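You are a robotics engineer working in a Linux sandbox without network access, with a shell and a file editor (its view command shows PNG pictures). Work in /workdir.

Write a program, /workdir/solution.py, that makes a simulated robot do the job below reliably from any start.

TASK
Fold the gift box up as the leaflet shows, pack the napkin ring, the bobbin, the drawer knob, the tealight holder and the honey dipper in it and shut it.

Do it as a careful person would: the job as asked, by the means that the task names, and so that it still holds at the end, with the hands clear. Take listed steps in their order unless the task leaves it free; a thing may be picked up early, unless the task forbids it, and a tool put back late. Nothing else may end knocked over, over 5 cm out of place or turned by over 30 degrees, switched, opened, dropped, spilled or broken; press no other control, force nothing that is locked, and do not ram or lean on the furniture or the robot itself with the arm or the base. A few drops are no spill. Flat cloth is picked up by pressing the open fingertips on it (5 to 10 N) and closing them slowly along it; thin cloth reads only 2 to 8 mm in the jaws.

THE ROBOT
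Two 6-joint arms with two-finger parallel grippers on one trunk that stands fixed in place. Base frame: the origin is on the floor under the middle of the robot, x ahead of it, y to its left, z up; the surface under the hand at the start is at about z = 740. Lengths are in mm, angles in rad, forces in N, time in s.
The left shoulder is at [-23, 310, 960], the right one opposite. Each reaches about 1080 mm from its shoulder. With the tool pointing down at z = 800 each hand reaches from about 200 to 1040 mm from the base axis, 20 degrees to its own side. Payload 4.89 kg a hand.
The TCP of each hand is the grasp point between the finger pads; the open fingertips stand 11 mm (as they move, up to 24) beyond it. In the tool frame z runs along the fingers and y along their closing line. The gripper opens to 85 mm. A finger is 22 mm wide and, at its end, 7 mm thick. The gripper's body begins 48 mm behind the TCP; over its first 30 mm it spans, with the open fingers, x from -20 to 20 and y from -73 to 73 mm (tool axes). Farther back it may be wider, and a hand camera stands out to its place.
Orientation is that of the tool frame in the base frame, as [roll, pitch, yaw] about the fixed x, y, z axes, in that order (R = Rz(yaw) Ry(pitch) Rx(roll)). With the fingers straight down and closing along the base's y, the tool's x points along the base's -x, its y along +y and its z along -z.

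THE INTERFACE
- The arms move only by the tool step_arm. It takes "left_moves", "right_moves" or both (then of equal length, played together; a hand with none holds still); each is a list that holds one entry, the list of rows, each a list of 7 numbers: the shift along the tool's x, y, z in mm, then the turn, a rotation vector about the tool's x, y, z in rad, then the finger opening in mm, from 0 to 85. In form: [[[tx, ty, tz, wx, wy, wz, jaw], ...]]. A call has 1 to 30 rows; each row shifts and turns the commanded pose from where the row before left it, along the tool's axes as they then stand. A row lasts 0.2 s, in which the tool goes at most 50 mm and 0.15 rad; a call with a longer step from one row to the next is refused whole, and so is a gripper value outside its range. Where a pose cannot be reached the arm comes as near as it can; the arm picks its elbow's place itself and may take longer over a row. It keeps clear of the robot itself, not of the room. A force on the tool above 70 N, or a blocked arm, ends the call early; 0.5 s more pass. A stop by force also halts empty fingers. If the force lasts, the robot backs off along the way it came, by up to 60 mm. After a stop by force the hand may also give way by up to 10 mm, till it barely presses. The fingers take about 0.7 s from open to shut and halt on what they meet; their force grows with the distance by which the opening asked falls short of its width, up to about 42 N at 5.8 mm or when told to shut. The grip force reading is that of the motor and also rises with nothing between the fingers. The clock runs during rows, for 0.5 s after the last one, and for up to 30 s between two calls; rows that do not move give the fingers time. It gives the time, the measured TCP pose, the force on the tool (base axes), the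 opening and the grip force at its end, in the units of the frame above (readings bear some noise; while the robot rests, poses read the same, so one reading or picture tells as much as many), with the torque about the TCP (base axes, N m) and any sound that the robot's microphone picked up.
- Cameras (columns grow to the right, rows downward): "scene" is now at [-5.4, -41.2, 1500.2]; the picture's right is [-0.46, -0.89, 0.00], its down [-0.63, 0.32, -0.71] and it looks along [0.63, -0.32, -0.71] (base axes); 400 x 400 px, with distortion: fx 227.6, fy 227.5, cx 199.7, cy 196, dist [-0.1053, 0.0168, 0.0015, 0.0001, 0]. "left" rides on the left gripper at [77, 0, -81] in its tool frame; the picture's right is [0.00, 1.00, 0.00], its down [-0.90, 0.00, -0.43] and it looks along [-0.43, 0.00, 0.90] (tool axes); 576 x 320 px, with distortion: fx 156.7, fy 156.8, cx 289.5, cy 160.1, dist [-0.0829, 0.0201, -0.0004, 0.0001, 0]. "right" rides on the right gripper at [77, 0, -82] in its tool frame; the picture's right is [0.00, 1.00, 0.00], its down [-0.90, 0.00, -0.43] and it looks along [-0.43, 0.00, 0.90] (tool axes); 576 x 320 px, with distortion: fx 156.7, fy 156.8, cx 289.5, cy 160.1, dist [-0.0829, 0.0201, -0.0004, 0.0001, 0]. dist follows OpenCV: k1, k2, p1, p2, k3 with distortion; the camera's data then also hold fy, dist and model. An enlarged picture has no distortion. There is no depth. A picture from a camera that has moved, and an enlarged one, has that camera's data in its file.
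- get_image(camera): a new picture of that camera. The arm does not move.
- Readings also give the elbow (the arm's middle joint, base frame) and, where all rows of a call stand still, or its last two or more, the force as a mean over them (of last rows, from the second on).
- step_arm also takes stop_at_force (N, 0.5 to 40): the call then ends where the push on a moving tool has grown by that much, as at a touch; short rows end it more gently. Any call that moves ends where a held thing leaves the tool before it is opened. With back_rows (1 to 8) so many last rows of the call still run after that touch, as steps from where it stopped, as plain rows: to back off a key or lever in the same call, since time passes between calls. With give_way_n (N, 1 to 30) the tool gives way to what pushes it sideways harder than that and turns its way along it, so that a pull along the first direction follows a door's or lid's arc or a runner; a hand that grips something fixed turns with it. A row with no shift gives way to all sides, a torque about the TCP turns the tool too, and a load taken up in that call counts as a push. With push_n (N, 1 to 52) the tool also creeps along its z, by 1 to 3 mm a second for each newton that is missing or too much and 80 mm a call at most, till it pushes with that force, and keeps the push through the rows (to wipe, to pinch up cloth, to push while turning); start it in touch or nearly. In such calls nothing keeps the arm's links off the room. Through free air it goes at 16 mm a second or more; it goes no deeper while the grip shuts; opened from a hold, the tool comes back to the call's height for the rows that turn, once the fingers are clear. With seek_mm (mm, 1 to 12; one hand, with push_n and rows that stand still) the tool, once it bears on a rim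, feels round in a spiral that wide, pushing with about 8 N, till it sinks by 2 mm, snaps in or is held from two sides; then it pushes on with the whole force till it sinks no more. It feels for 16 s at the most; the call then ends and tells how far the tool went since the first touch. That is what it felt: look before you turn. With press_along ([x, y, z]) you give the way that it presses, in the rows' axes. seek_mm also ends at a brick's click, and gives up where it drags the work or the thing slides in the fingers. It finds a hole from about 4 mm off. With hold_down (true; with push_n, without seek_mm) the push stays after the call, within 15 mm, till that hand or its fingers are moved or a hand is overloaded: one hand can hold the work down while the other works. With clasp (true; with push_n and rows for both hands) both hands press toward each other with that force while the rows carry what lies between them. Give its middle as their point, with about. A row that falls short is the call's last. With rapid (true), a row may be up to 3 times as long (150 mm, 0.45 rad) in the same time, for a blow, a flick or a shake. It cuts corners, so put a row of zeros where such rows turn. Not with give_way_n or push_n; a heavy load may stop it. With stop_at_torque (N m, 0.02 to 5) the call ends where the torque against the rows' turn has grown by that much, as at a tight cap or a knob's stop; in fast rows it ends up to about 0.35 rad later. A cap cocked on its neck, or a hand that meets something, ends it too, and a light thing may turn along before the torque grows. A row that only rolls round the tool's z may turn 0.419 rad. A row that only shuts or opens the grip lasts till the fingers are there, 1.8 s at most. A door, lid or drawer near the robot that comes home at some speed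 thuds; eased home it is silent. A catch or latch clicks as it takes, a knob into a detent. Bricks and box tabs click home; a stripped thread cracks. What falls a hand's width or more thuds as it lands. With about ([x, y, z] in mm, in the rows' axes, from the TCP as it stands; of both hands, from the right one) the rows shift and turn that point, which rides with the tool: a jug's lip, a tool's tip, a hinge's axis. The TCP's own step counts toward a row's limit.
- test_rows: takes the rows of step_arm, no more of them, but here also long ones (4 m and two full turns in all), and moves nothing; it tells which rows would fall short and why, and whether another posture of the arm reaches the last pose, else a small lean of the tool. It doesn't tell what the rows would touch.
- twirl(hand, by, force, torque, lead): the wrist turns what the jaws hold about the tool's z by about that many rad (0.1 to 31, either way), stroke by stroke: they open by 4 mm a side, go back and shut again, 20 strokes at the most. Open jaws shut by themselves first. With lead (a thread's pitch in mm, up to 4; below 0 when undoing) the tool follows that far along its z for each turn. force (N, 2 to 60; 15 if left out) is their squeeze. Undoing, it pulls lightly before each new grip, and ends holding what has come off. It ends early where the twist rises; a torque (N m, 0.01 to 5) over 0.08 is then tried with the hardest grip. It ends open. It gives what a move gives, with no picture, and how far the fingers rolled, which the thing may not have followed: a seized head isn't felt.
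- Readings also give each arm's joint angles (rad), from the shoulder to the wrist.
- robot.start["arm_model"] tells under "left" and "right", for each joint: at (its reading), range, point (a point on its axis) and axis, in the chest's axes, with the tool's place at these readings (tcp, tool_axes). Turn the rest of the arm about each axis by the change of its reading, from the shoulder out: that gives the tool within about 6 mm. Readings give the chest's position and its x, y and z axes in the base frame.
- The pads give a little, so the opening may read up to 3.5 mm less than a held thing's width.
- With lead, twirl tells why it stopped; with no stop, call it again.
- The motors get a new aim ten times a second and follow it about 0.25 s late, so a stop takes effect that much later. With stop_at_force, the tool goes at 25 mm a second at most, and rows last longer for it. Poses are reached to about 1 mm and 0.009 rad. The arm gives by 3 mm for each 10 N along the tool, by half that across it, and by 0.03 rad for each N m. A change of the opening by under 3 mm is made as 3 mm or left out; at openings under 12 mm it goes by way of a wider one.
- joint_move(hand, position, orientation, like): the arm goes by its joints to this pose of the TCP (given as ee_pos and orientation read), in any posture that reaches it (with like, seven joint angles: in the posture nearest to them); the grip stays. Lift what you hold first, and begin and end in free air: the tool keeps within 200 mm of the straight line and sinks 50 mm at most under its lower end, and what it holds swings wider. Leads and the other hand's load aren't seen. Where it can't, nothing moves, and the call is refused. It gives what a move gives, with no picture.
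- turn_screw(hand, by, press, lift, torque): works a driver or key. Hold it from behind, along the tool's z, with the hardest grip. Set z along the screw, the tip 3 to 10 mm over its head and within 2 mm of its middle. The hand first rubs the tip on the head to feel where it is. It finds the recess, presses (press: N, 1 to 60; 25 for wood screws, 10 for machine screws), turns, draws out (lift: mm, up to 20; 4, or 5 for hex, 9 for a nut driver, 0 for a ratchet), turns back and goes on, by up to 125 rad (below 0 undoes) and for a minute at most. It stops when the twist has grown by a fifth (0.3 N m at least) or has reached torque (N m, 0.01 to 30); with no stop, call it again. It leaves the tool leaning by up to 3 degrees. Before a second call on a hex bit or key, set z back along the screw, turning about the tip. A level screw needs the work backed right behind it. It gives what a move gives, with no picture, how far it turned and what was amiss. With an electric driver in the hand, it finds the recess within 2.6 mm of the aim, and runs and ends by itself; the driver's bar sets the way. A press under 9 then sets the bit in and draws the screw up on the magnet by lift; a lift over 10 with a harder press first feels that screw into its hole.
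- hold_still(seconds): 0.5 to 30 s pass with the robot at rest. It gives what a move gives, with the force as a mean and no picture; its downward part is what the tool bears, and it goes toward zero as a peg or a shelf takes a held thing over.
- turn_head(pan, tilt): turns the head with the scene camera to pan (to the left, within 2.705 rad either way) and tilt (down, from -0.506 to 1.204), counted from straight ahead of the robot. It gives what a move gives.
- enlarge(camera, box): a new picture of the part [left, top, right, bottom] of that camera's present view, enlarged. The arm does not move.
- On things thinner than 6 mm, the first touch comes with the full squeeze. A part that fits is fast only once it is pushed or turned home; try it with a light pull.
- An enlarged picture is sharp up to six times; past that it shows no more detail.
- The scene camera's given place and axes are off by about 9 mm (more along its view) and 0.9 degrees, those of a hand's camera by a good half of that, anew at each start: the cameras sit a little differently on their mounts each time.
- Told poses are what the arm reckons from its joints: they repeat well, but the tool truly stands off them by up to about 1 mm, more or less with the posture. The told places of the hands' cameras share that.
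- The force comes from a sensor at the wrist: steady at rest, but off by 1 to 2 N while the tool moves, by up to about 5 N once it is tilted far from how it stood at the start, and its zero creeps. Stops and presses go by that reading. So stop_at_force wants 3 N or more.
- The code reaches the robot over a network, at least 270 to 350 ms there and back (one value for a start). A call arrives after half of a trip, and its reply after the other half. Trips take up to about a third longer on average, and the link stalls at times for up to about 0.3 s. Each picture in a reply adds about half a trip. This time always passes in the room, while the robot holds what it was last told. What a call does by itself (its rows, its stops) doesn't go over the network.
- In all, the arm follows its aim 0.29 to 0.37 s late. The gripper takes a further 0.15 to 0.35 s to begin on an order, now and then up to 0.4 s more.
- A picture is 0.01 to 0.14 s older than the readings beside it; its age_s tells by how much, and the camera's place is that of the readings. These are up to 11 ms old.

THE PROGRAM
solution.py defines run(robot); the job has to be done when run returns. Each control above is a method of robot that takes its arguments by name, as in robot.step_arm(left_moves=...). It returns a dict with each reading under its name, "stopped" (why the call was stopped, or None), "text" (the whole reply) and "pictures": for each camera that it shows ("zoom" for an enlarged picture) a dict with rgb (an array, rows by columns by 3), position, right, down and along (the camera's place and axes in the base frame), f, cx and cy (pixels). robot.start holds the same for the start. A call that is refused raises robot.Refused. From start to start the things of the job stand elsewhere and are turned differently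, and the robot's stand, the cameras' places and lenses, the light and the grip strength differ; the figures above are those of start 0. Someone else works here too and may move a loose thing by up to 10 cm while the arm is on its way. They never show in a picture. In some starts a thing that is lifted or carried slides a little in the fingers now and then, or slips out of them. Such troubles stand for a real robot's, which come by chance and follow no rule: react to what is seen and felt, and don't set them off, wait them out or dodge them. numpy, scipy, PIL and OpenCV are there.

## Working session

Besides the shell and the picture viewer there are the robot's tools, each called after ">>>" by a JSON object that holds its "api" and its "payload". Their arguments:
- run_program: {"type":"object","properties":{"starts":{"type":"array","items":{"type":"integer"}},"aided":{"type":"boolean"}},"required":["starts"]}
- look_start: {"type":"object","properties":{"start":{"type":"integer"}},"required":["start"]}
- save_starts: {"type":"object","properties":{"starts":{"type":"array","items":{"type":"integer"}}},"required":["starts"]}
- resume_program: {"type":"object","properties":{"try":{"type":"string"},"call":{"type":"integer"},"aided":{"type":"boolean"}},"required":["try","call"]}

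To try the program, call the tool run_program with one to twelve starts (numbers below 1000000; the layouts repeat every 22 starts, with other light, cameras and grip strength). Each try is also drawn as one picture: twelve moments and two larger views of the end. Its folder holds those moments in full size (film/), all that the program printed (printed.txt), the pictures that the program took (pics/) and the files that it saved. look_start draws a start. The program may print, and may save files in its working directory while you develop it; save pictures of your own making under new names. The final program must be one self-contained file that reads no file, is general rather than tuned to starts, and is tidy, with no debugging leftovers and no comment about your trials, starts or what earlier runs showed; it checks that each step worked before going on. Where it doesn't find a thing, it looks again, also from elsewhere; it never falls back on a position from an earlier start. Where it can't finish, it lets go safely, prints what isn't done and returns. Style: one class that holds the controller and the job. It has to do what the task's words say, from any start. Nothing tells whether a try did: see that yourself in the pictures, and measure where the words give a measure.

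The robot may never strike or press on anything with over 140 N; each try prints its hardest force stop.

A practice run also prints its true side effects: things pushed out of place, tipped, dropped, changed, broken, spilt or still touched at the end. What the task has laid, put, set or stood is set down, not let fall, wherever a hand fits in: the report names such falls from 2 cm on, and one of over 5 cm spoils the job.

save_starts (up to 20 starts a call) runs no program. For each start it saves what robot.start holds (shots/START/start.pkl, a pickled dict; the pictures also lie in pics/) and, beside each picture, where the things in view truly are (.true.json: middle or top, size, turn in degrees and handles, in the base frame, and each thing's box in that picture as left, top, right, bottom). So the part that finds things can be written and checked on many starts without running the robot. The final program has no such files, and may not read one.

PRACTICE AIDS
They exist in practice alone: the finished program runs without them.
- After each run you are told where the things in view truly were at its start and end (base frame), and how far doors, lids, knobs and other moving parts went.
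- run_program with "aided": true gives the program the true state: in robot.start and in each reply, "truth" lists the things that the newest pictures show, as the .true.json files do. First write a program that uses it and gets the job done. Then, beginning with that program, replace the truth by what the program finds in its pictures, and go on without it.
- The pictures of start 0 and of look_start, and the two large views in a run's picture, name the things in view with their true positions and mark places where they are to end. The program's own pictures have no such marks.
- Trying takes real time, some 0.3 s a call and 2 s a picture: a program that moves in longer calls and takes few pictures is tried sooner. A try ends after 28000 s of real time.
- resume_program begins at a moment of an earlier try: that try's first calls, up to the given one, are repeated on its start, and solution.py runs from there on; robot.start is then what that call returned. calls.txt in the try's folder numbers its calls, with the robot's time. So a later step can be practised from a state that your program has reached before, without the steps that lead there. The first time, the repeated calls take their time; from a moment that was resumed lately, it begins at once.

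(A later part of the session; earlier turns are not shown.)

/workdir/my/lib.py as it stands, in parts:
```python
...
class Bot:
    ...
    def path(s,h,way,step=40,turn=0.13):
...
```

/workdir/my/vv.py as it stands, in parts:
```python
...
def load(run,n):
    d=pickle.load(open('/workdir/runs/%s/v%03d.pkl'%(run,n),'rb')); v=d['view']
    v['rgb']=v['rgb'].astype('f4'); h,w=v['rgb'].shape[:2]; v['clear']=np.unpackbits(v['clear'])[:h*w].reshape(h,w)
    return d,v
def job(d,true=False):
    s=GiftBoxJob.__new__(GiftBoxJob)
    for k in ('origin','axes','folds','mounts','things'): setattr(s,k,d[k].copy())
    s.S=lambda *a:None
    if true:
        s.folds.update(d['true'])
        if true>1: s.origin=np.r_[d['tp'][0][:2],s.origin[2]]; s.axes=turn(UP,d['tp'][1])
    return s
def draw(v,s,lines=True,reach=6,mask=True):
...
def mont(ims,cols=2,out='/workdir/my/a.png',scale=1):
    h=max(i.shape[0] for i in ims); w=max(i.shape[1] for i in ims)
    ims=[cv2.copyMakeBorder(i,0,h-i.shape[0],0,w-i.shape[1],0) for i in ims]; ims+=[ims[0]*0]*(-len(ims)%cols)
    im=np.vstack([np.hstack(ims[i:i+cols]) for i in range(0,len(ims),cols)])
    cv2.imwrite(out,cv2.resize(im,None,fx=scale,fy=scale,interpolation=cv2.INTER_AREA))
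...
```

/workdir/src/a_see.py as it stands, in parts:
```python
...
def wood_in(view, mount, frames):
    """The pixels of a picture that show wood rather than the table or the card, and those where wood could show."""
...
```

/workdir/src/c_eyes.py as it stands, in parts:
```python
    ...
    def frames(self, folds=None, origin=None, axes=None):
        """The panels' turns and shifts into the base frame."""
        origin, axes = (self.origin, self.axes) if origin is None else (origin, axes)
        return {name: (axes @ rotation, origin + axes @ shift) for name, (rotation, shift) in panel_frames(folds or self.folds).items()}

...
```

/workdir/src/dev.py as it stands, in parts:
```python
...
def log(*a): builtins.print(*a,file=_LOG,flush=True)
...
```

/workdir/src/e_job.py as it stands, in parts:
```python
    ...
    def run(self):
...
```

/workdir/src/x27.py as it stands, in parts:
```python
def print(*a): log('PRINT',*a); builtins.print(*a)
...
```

```bash
cd /workdir/my; cat > inb.py <<'EOF'
from vv import *
ims=[]; run=None
for a in sys.argv[1:]:
    if '_' in a: run=a; continue
    d,v=load(run,int(a)); s=job(d,2); im=draw(v,s,False)
    w,c=wood_in(v,s.mounts[v['camera']],s.frames())
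    cv2.drawContours(im,cv2.findContours(w*c,cv2.RETR_LIST,cv2.CHAIN_APPROX_NONE)[0],-1,(0,255,0),1)
    cv2.putText(im,'%s %s'%(run[-3:],a),(4,14),0,.5,(0,255,255)); ims.append(im)
mont(ims,3,scale=.8)
EOF
python3 inb.py 089_start112 387 392 394 089_start114 319 322 370 089_start115 322 324 326
```

```text
(no output)
```

View /workdir/my/a.png

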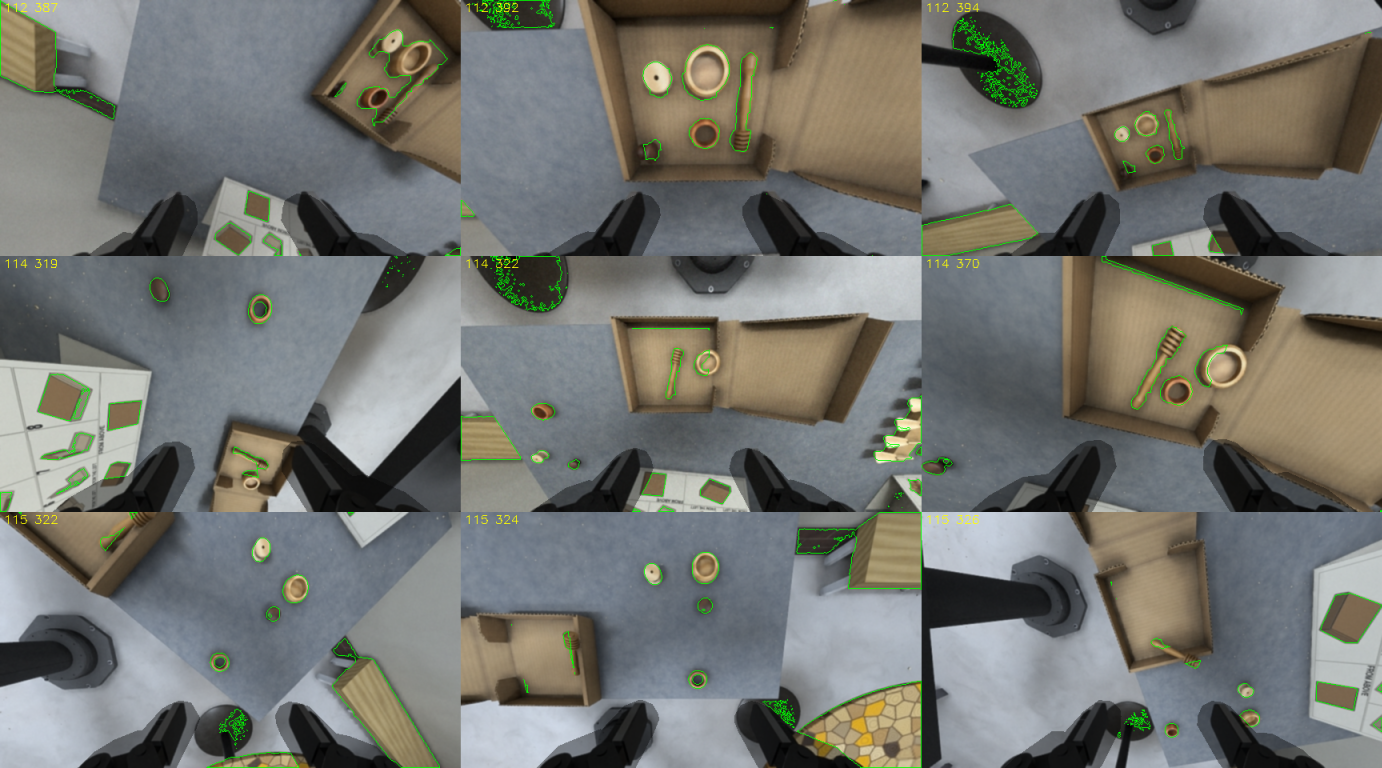

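```bash
cd /workdir/my; cat > peers.py <<'EOF'
from vv import *
import glob,re,os
R=[]
for run in sorted(glob.glob('/workdir/runs/08[679]*')):
    L=open(run+'/log.txt').read()
    for m in re.finditer(r'fit \[(\d+)\] [^\n]*\nset ',L):
        d,v=load(os.path.basename(run),int(m[1])); R.append((v['place']-d['origin'])@d['axes'])
R=np.array(R); print(len(R),np.percentile(np.hypot(R[:,0],R[:,1]),[0,50,90,99,100]),np.percentile(R[:,2],[0,50,100]))
EOF
python3 peers.py
```

```text
143 [19.09353748 23.6893594  24.88222375 25.58200693 88.28080952] [231.2 234.2 378.3]
```

```bash
cd /workdir/src; wc -l a_head.py a_see.py b_motion.py c_eyes.py c_fold.py d_move.py e_job.py; cp old/final_088.py /workdir/solution.py; cat e_job.py
```

```text
   323 a_head.py
   247 a_see.py
   340 b_motion.py
   235 c_eyes.py
   290 c_fold.py
   304 d_move.py
    92 e_job.py
  1831 total

    # ----- the job -----

    def find_all(self):
        self.survey()
        return True

    def fold(self, name):
        """Makes one of the folds, unless it is made; returns whether the panel stands as it should."""
        top, dwell, least = FOLDS[name]
        angle = self.slope if name == "back wall" else lambda: self.folds[name]
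        if angle() < least:
            if name == "back wall" and not self.free_wings():
                self.settled = None
            self.keep_in_place()
            self.clear_way()
            if name == "front wall":
                self.fold_front_wall()
            elif name == "back wall":
                self.raise_lid(top, dwell)
            elif "ear" in name:
                self.fold_ear(name, top)
            else:
                self.fold_panel(name, top, dwell)
        return angle() >= least

    def shut(self):
        """Shuts the box once all the things are seen in it; returns whether it is shut."""
        if self.folds["lid"] < 30:
            view = self.peer()
            for name in THINGS:
                if name not in self.things or self.refind(name, [view]) == np.inf:
                    self.find_things([name])
            if not all([self.pack(name) for name in THINGS]):
                return False
            self.inspect()
            if not self.fold("back wall"):
                return False
        if self.folds["back wall"] + self.folds["lid"] < 174:
            self.clear_way()
            self.shut_lid()
        return self.folds["back wall"] + self.folds["lid"] >= 174

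    def release(self):
        """Sets down what a hand holds, opens the fingers that are on the card and lifts both hands off the box."""
        for hand in HANDS:
            self.resync(hand)
            if self.is_holding(hand):
                self.stroke(hand, (5, shifted(self.aimed(hand), (20 - self.pose(hand)[0][2]) * UP)), stop_at_force=4)
            if self.reading[hand + "_opening"] > 1.5:
                self.play({hand: [(*self.aimed(hand)[:2], min(85, self.reading[hand + "_opening"] + 45))] * 5})
        self.let_go()

    def achieve(self, step, panel=None):
        """Repeats a step until it has worked; after trouble it lets go and looks at the box and the panel afresh."""
        trouble = None
        for tries in range(7):
            try:
                if trouble:
                    self.release()
                if trouble and self.edge:
                    before = self.corners()
                    self.inspect({panel: self.folds[panel]} if panel else {}, crease_of(panel)[0][1] if panel else 0)
                    self.trusting = isinstance(trouble, Astray) and self.shift_from(before) < 4
                    if tries in (2, 4) and not self.trusting:
                        self.place_blank()
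                trouble, self.whim = None, 2.5 * tries
                if step():
                    return True
                self.S('NOT YET')
            except (Trouble, ValueError, self.robot.Refused) as error:
                trouble = error
                print(f"Trying again: {error}.")
        return False

    def steps(self):
        """What has to be done, in its order: a description, the step, and the panel that it moves."""
        steps = [("find the blank and the things", self.find_all, None)]
        steps += [(f"fold the {name}", functools.partial(self.fold, name), name) for name in (*FOLDS, "back wall")]
        steps += [(f"pack the {name}", functools.partial(self.pack, name), None) for name in THINGS]
        return steps + [("shut the lid", self.shut, "lid")]

    def run(self):
        steps = self.steps()
        while steps and self.achieve(*steps[0][1:]):
            steps.pop(0)
        try:
            self.release()
            self.travel({hand: self.resting(hand) for hand in HANDS})
        except (Trouble, self.robot.Refused) as error:
            print(f"The hands stay where they are: {error}.")
        print("Not done: " + "; ".join(step[0] for step in steps) if steps else "The box is folded, packed and shut.")
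```

```bash
cd /workdir/src; cat d_move.py
```

```text
    # ----- moving the things and the blank -----

    def thing(self, name):
        """A thing's centre and heading in the box's frame."""
        centre, heading = self.things[name]
        return (centre - self.origin) @ self.axes, heading - heading_of(self.axes[:, 0])

    def note_thing(self, name, centre, heading):
        self.things[name] = self.origin + self.axes @ centre, heading + heading_of(self.axes[:, 0])

    def grips(self, name, floor):
        """Poses for taking a thing, each with its cost and the heading that the closing fingers give to the thing."""
        (length, width, *_), (centre, lying) = THINGS[name], self.thing(name)
        grips, long = [], length > width
        twists = [twist for twist in (20, -20, 40, -40) if long and self.gap_to_others(name, centre, lying + twist) > 0]
        for heading, tilt, way, twist in itertools.product(range(0, 360, 20), (0, 15, 25, 35, 45, 58), (1, -1), (0, *twists)):
            axes = leaning(heading, tilt, 90 - 90 * way)
            if long:
                axes = tool_axes(axes[:, 2], x=way * level(lying + twist))
            if abs(axes[2, 1]) < 0.13 and (tilt or (heading == 0 if long else way > 0)):
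                jaw = min(85, width + 24 + 0.9 * abs(twist))
                # The thing's widest part, 11 high, lies equally far inside the pads' end and their lower side.
                depth = (8.5 - jaw / 2 * abs(axes[2, 1])) / (abs(axes[2, 0]) + abs(axes[2, 2]))
                place = centre + (floor - 2) * UP + axes @ [(11 - depth) * np.clip(3 * axes[2, 0], -1, 1), 0, depth - tip_length(width)]
                cost = tilt / 6 + 10 * (tilt > 45) + 30 * abs(axes[2, 1]) + abs(twist) / 3
                grips += [((place + slide * level(lying), axes, jaw), cost + abs(slide) / 3, lying + twist) for slide in (0, 25, -25)[:1 + 2 * long]]
        return grips

    def plan_carry(self, name, places):
        """A hand with the poses in which it takes a thing and sets it down at one of the places (centre, headings, cost)."""
        (centre, lying), width, obstacles = self.thing(name), THINGS[name][1], self.obstacles(without=name)
        floor = CARD * (sample(distance_from(footprint(self.folds, self.origin, self.axes)), cell_of(self.things[name][0][None, None]))[0, 0] < 30)
        grips = self.grips(name, floor)
        ways, choices = [[hover(grip[0], 85), grip[0]] for grip in grips], []
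        for hand in HANDS:
            scores = [(min(room, 12) - grips[k][1] - 0.5 * effort, hand, k) for k, _, room, effort in self.workable(hand, ways, obstacles)]
            choices += sorted(scores)[-30:]
        for _, hand, k in sorted(choices, reverse=True):
            take, _, heading = grips[k]
            slide = (contact(take) - centre) @ level(lying) * (heading != lying)
            offset = take[0] - centre + slide * (level(heading) - level(lying))
            options = [(place, turn(UP, angle - heading), cost) for place, angles, cost in places for angle in angles]
            sets = [(place - floor * UP + rotation @ offset, rotation @ take[1], width + 7) for place, rotation, _ in options]
            start = self.joints(hand, [take])[0]
            found = [(min(room, 10) - options[j][2] - 0.7 * np.abs(self.joints(hand, [sets[j]])[0] - start).max(), j)
                     for j, _, room, _ in self.workable(hand, [[hover(pose, 85), pose] for pose in sets], obstacles)]
            if found:
                j = max(found)[1]
                return hand, take, sets[j], heading_of(options[j][1] @ level(heading)), options[j][0]
        raise Trouble(f"no hand can take the {name} to its place")

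    def take_up(self, name, places):
        """Finds a thing from close by and lifts it; returns the plan for carrying it to one of the places."""
        sure = self.is_inside(name)
        for _ in range(5):
            hand, take, *plan = self.plan_carry(name, places())
            self.travel({hand: hover(take, 85), OTHER[hand]: self.resting(OTHER[hand])})
            before, moved = self.things[name][0], self.refind(name, [self.look(hand)]) if not sure else 0
            self.S('refind %s %.1f %s' % (name, moved, self.note))
            if moved == np.inf:    # the fingers may have hidden it
                self.find_things([name])
                sure = np.linalg.norm(self.things[name][0] - before) < 6
            if moved > 4:
                continue
            shut = (*take[:2], 0)
            self.stroke(hand, (25, hover(take, 60 if self.is_inside(name) else 40)))
            if not self.stroke(hand, (5, take), stop_at_force=6):
                self.stroke(hand, (5, shut, shut), (8, shifted(shut, 16 * UP)), (25, hover(shut, 85)))
                self.S('lifted')
                if self.is_holding(hand):
                    return hand, take, *plan
            self.let_go()
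            self.find_things([name])
            sure = self.is_inside(name)
        raise Trouble(f"the {name} could not be taken up")

    def is_holding(self, hand):
        return self.aim[hand][2] == 0 and self.reading[hand + "_opening"] > 5

    def set_down(self, hand, pose):
        """Lowers what a hand holds until it stands, and lets go of it."""
        if not self.stroke(hand, (5, shifted((*pose[:2], 0), 14 * UP)), stop_at_force=7):
            self.stroke(hand, (3, shifted((*pose[:2], 0), -4 * UP)), stop_at_force=3)
        self.S('down')
        here = (*self.pose(hand)[:2], min(85, self.reading[hand + "_opening"] + 12))
        self.stroke(hand, (5, here, here, here), (10, shifted(here, 30 * UP)), (30, hover(here, 85)), (30, (*hover(here, 85)[:2], 85)))

    def carry(self, name, places):
        """Takes a thing to one of the places, or back if that is not free after all, and sees where it has come to lie."""
        self.let_go()
        hand, take, put, heading, place = self.take_up(name, places)
        origin, (ends, radius) = self.thing(name), capsule_of(name, place, heading)
        self.loads[hand] = (ends - put[0]) @ put[1], radius
        del self.things[name]
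        try:
            self.travel({hand: hover((*put[:2], 0), 85)})
            self.lower(hand, shifted((*put[:2], 0), 26 * UP))
        except Trouble:
            put, (place, heading) = take, origin
            self.stroke(hand, (25, hover(self.aimed(hand), 85)))
            self.travel({hand: hover((*put[:2], 0), 85)})
        finally:
            del self.loads[hand]
        held = self.is_holding(hand)
        self.set_down(hand, put) if held else self.let_go()
        self.note_thing(name, place, heading)
        if not held or self.refind(name, [self.peer() if self.is_inside(name) else self.look(hand)]) == np.inf:
            self.find_things([name])
        self.S('set %s %s' % (name, self.thing(name)[0] - place))
        if put is take:
            raise Trouble(f"the place for the {name} was not free")

    def peer(self):
        """A close view down into the box, which also gives the box's place afresh."""
        view = self.view_of(np.zeros(3), 235, wide=Y)
        if view is None or not self.fit_box([view]):
            self.inspect()
        return view or self.look("scene")

    def is_inside(self, name):
        return self.folds["front wall"] > 80 and np.abs(self.thing(name)[0][:2]).max() < 97

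    def gap_to_others(self, name, centre, heading):
        """How far a thing at this place in the box's frame would stay from the other things."""
        ends, radius = capsule_of(name, centre, heading)
        others = [capsule_of(other, *self.thing(other)) for other in self.things if other != name]
        return gaps(ends[None], np.array([radius]), np.array([c[0] for c in others]), np.array([c[1] for c in others]))

    def least_of(self, field, name, centre, heading):
        """The least value of a map of distances under a thing at this place in the box's frame."""
        ends, radius = capsule_of(name, centre, heading)
        return sample(field, cell_of(np.linspace(*ends, 3) @ self.axes.T + self.origin)[None]).min() - radius

    def free_places(self, name, apart, near):
        """Places for a thing on the bare table, well apart from the box and the other things, the nearest to near first."""
        found, inland = [], distance_from(~self.top)
        for dx, dy in sorted(itertools.product(range(-400, 401, 25), repeat=2), key=np.linalg.norm):
            place = np.array([near[0] + dx, near[1] + dy, 13])
            angles = [a for a in self.thing(name)[1] + np.arange(0, 360, 45) if self.least_of(apart, name, place, a) > 52
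                      and self.least_of(inland, name, place, a) > 25 and self.gap_to_others(name, place, a) > 30]
            reach = min(np.linalg.norm(self.origin + self.axes @ place - shoulder(hand)) for hand in HANDS)
            if angles and reach < 1040:
                found.append((place, angles, np.hypot(dx, dy) / 40 + max(0, reach - 880) / 20))
            if len(found) == 30:
                break
        return found

    def clear_way(self, moves=()):
        """Takes the things away from where the box will lie after these moves, and from its way there."""
        now = footprint(self.folds, self.origin, self.axes)
        shapes = [footprint(self.folds, *place) for move in moves for place in move[2][1:]] or [now]
        apart = np.minimum(distance_from(shapes[-1]), distance_from(np.max(shapes, 0)) + 20)
        for kind, amount, ((origin, axes), *_) in moves:
            if kind == "swing":
                finger = origin + axes @ (self.swing_point(amount[0]) + 23 * X)
                apart = np.minimum(apart, np.linalg.norm(GRID - finger[:2], axis=-1).astype(np.float32))
        for _ in range(10):
            gap, name = min([(self.least_of(apart, name, *self.thing(name)), name) for name in self.things if not self.is_inside(name)], default=(99, ""))
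            if gap > 36:
                return
            self.carry(name, lambda: self.free_places(name, np.minimum(apart, distance_from(now) + 20), self.thing(name)[0]))
        raise Trouble("the things could not be moved out of the way")

    def workplace(self):
        """The place for the box's base: where both hands reach it, with its left panels over the table's edge."""
        normal, offset = self.edge
        return (offset + 88) * normal - (135 + 140 * normal[1]) * np.cross(UP, normal) + self.origin[2] * UP

    def swing_point(self, pivot):
        """The point of the blank's right edge that, when pushed, turns it about the pivot."""
        name = "right side" if pivot > 0 else "right lid wing"
        flat, raised = SWINGS[pivot]
        return np.array([*(flat if self.folds[name] < 8 else raised), 0])

    def misplacement(self, origin, axes):
        """For the blank at this place: how far it has to go inward, along the table's edge and round; 0 where it is near enough."""
        normal, goal = self.edge[0], self.workplace()
        skew = wrapped(heading_of(normal) - heading_of(axes[:, 0]))
        skew *= abs(skew) > 2.4 and self.folds["back wall"] < 10
        inward = (goal - origin - (286 * (skew < 0) - 100 * (skew > 0)) * axes[:, 1]) @ normal
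        slide = (goal - origin) @ np.cross(UP, normal)
        return inward * (abs(inward) > (20 if skew else 7)), (slide - 12 * np.sign(slide)) * (abs(slide) > 27), skew

    def moves_from(self, origin, axes):
        """The drags and swings that the blank has room for at this place.

        Each is its kind, a shift or a turn about a pivot, and the blank's places on the way.
        """
        normal, offset = self.edge
        inward, slide, skew = self.misplacement(origin, axes)
        shifts = {(inward, slide), (inward, 0), (0, slide), (inward / 2, 0), (-35, 0), (0, 60), (0, -60)} - {(0, 0)}
        shifts = [a * normal + b * np.cross(UP, normal) for a, b in shifts]
        moves = [("drag", shift, [(origin + k * shift, axes) for k in (0, 0.3, 0.6, 1)]) for shift in shifts]
        for angle, pivot in itertools.product(np.clip(skew, -24, 24) * np.array([1, 0.5]), SWINGS):
            finger = origin + axes @ (self.swing_point(pivot) + 23 * X)
            if pivot * skew < 0 and sample(self.clutter, cell_of(finger)[None, None]) > 38:
                turned = [turn(UP, k * angle) @ axes for k in (0, 0.3, 0.6, 1)]
                moves.append(("swing", (pivot, angle), [(origin + pivot * (axes - new)[:, 1], new) for new in turned]))

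        def allowed(places):
            overlap = [(footprint(self.folds, *place) * (self.clutter < 12)).sum() for place in places]
            return max(overlap) <= overlap[0] + 15 and (places[-1][0] + 75 * places[-1][1][:, 1]) @ normal - offset > 58
        return [move for move in moves if allowed(move[2])]

    def blank_moves(self):
        """A short series of moves that brings the blank square to the workplace, or as near as can be."""
        def end_of(moves):
            return moves[-1][2][-1] if moves else (self.origin, self.axes)

        def to_go(moves):
            inward, slide, skew = self.misplacement(*end_of(moves))
            return np.sqrt(np.hypot(inward, slide) / 60) + np.sqrt(abs(skew) / 10)
        waiting, tried = [[]], []
        while waiting and len(tried) < 40 and (not tried or to_go(tried[-1])):
            waiting.sort(key=lambda moves: 0.7 * len(moves) + to_go(moves))
            tried.append(waiting.pop(0))
            waiting += [tried[-1] + [move] for move in self.moves_from(*end_of(tried[-1]))]
        return min(tried, key=lambda moves: 0.1 * len(moves) + to_go(moves))

    def work_alone(self, ways, costs):
        """Takes a hand to the start of one of the ways; returns the hand and that way."""
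        hand, index = self.choose(ways, costs)
        self.travel({hand: ways[index][0], OTHER[hand]: self.resting(OTHER[hand])})
        self.check_place()
        return hand, ways[index]

    def drag_blank(self, shift):
        """Presses a finger on the base and drags the blank; the finger slides on by about a quarter."""
        shift = shift @ self.axes * min(1, 260 / np.linalg.norm(shift))
        options = [option for option in itertools.product((0, -60, 60), (0, -50, 50), range(0, 360, 30), (0, 20, 35), (0, 180))
                   if self.overhang(np.array([*option[:2], 0])) < -15]
        starts = [touching(np.array([x, y, 8]) - 0.12 * unit(shift) * min(np.linalg.norm(shift), 100), leaning(*angles)) for x, y, *angles in options]
        ways = [[hover(start, 80), start, shifted(start, 1.24 * shift), hover(shifted(start, 1.24 * shift), 80)] for start in starts]
        hand, way = self.work_alone(ways, [tilt / 6 + np.hypot(x, y) / 10 for x, y, _, tilt, _ in options])
        self.lower(hand, way[1])
        self.press(hand, 12)
        along = [float(v) for v in -UP @ self.aim[hand][1]]
        self.stroke(hand, (10, shifted(self.aimed(hand), way[2][0] - way[1][0])), push_n=12, press_along=along)
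        self.resync(hand)
        self.stroke(hand, (25, hover(self.aimed(hand), 80)))
        self.relocate(self.origin + self.axes @ shift, self.axes)

    def swing_blank(self, pivot, angle):
        """Pushes one end of the blank sideways by its edge, so that it turns about a point near the other end."""
        edge, centre = self.swing_point(pivot), pivot * Y

        def at(axes, turned, gap, height):
            rotation = turn(UP, turned)
            place, axes, _ = touching(centre + rotation @ (edge + gap * X - centre), rotation @ axes, -rotation[:, 0])
            return hover((place - 20 * UP, axes, 0), height)
        turns = [turn(X, lean) @ tool_axes(-UP, x=way * X) for lean in (0, 20, -20) for way in (1, -1)]
        ways = [[at(axes, 0, 12, 80), at(axes, 0, 12, 4), at(axes, angle, 0, 4), at(axes, angle, 10, 80)] for axes in turns]
        hand, way = self.work_alone(ways, [20 * abs(axes[1, 2]) for axes in turns])
        axes = way[0][1]
        self.lower(hand, way[1])
        self.stroke(hand, (1.5, at(axes, 0, 12, -6)), stop_at_force=3)
        floor = self.pose(hand)[0][2] - at(axes, 0, 12, 0)[0][2] + 0.4
        self.stroke(hand, (8, at(axes, 0, 10, floor), *[at(axes, a, 0, floor) for a in np.linspace(0, angle, 6)], at(axes, angle, 8, 6)), (30, way[3]))
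        self.relocate(self.origin + self.axes @ (centre - turn(UP, angle) @ centre), turn(UP, angle) @ self.axes)

    def place_blank(self):
        """Clears the things out of the way and brings the blank to where both hands can work on it."""
        for _ in range(10):
            moves = self.blank_moves()
            self.S('moves %s' % [m[:2] for m in moves])
            self.clear_way(moves)
            if not moves:
                break
            kind, amount, _ = moves[0]
            self.drag_blank(amount) if kind == "drag" else self.swing_blank(*amount)
            self.inspect()
        self.settled = self.corners()

    def keep_in_place(self):
        if self.settled is None or self.shift_from(self.settled) > 25:
            self.place_blank()

    def is_packed(self, name, centre, heading, margin=0):
        ends, radius = capsule_of(name, centre, heading)
        return (np.abs(ends[:, :2] - [0, 4]) + radius + margin < [85, 84]).all()

    def pack(self, name):
        """Sets a thing down in the box, clear of the others and of where the wings and the flap will come down."""
        def places():
            found, waiting = [], [other for other in THINGS if other != name and not (other in self.things and self.is_inside(other))]
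            for x, y in itertools.product(np.arange(-66, 67, 6), repeat=2):
                place = np.array([x, y, CARD + 13])
                angles = [a for a in range(0, 360, 30) if self.is_packed(name, place, a, 4) and self.gap_to_others(name, place, a) > 3]
                crowding = [(THINGS[name][1] + THINGS[other][1]) / 2 + 12 - np.linalg.norm(place[:2] - SLOTS[other]) for other in waiting]
                if angles:
                    found.append((place, angles, np.linalg.norm(place[:2] - SLOTS[name]) / 2 + np.maximum(crowding, 0).sum()))
            return sorted(found, key=lambda place: place[2])[:50]
        if name not in self.things or self.whim and not self.is_inside(name):
            self.find_things([name])
        if not self.is_packed(name, *self.thing(name)):
            self.keep_in_place()
            try:
                self.plan_carry(name, places())
            except Trouble:
                apart = distance_from(footprint(self.folds, self.origin, self.axes))
                self.carry(name, lambda: self.free_places(name, apart, (0, -190)))
            self.carry(name, places)
        return self.is_packed(name, *self.thing(name))
```

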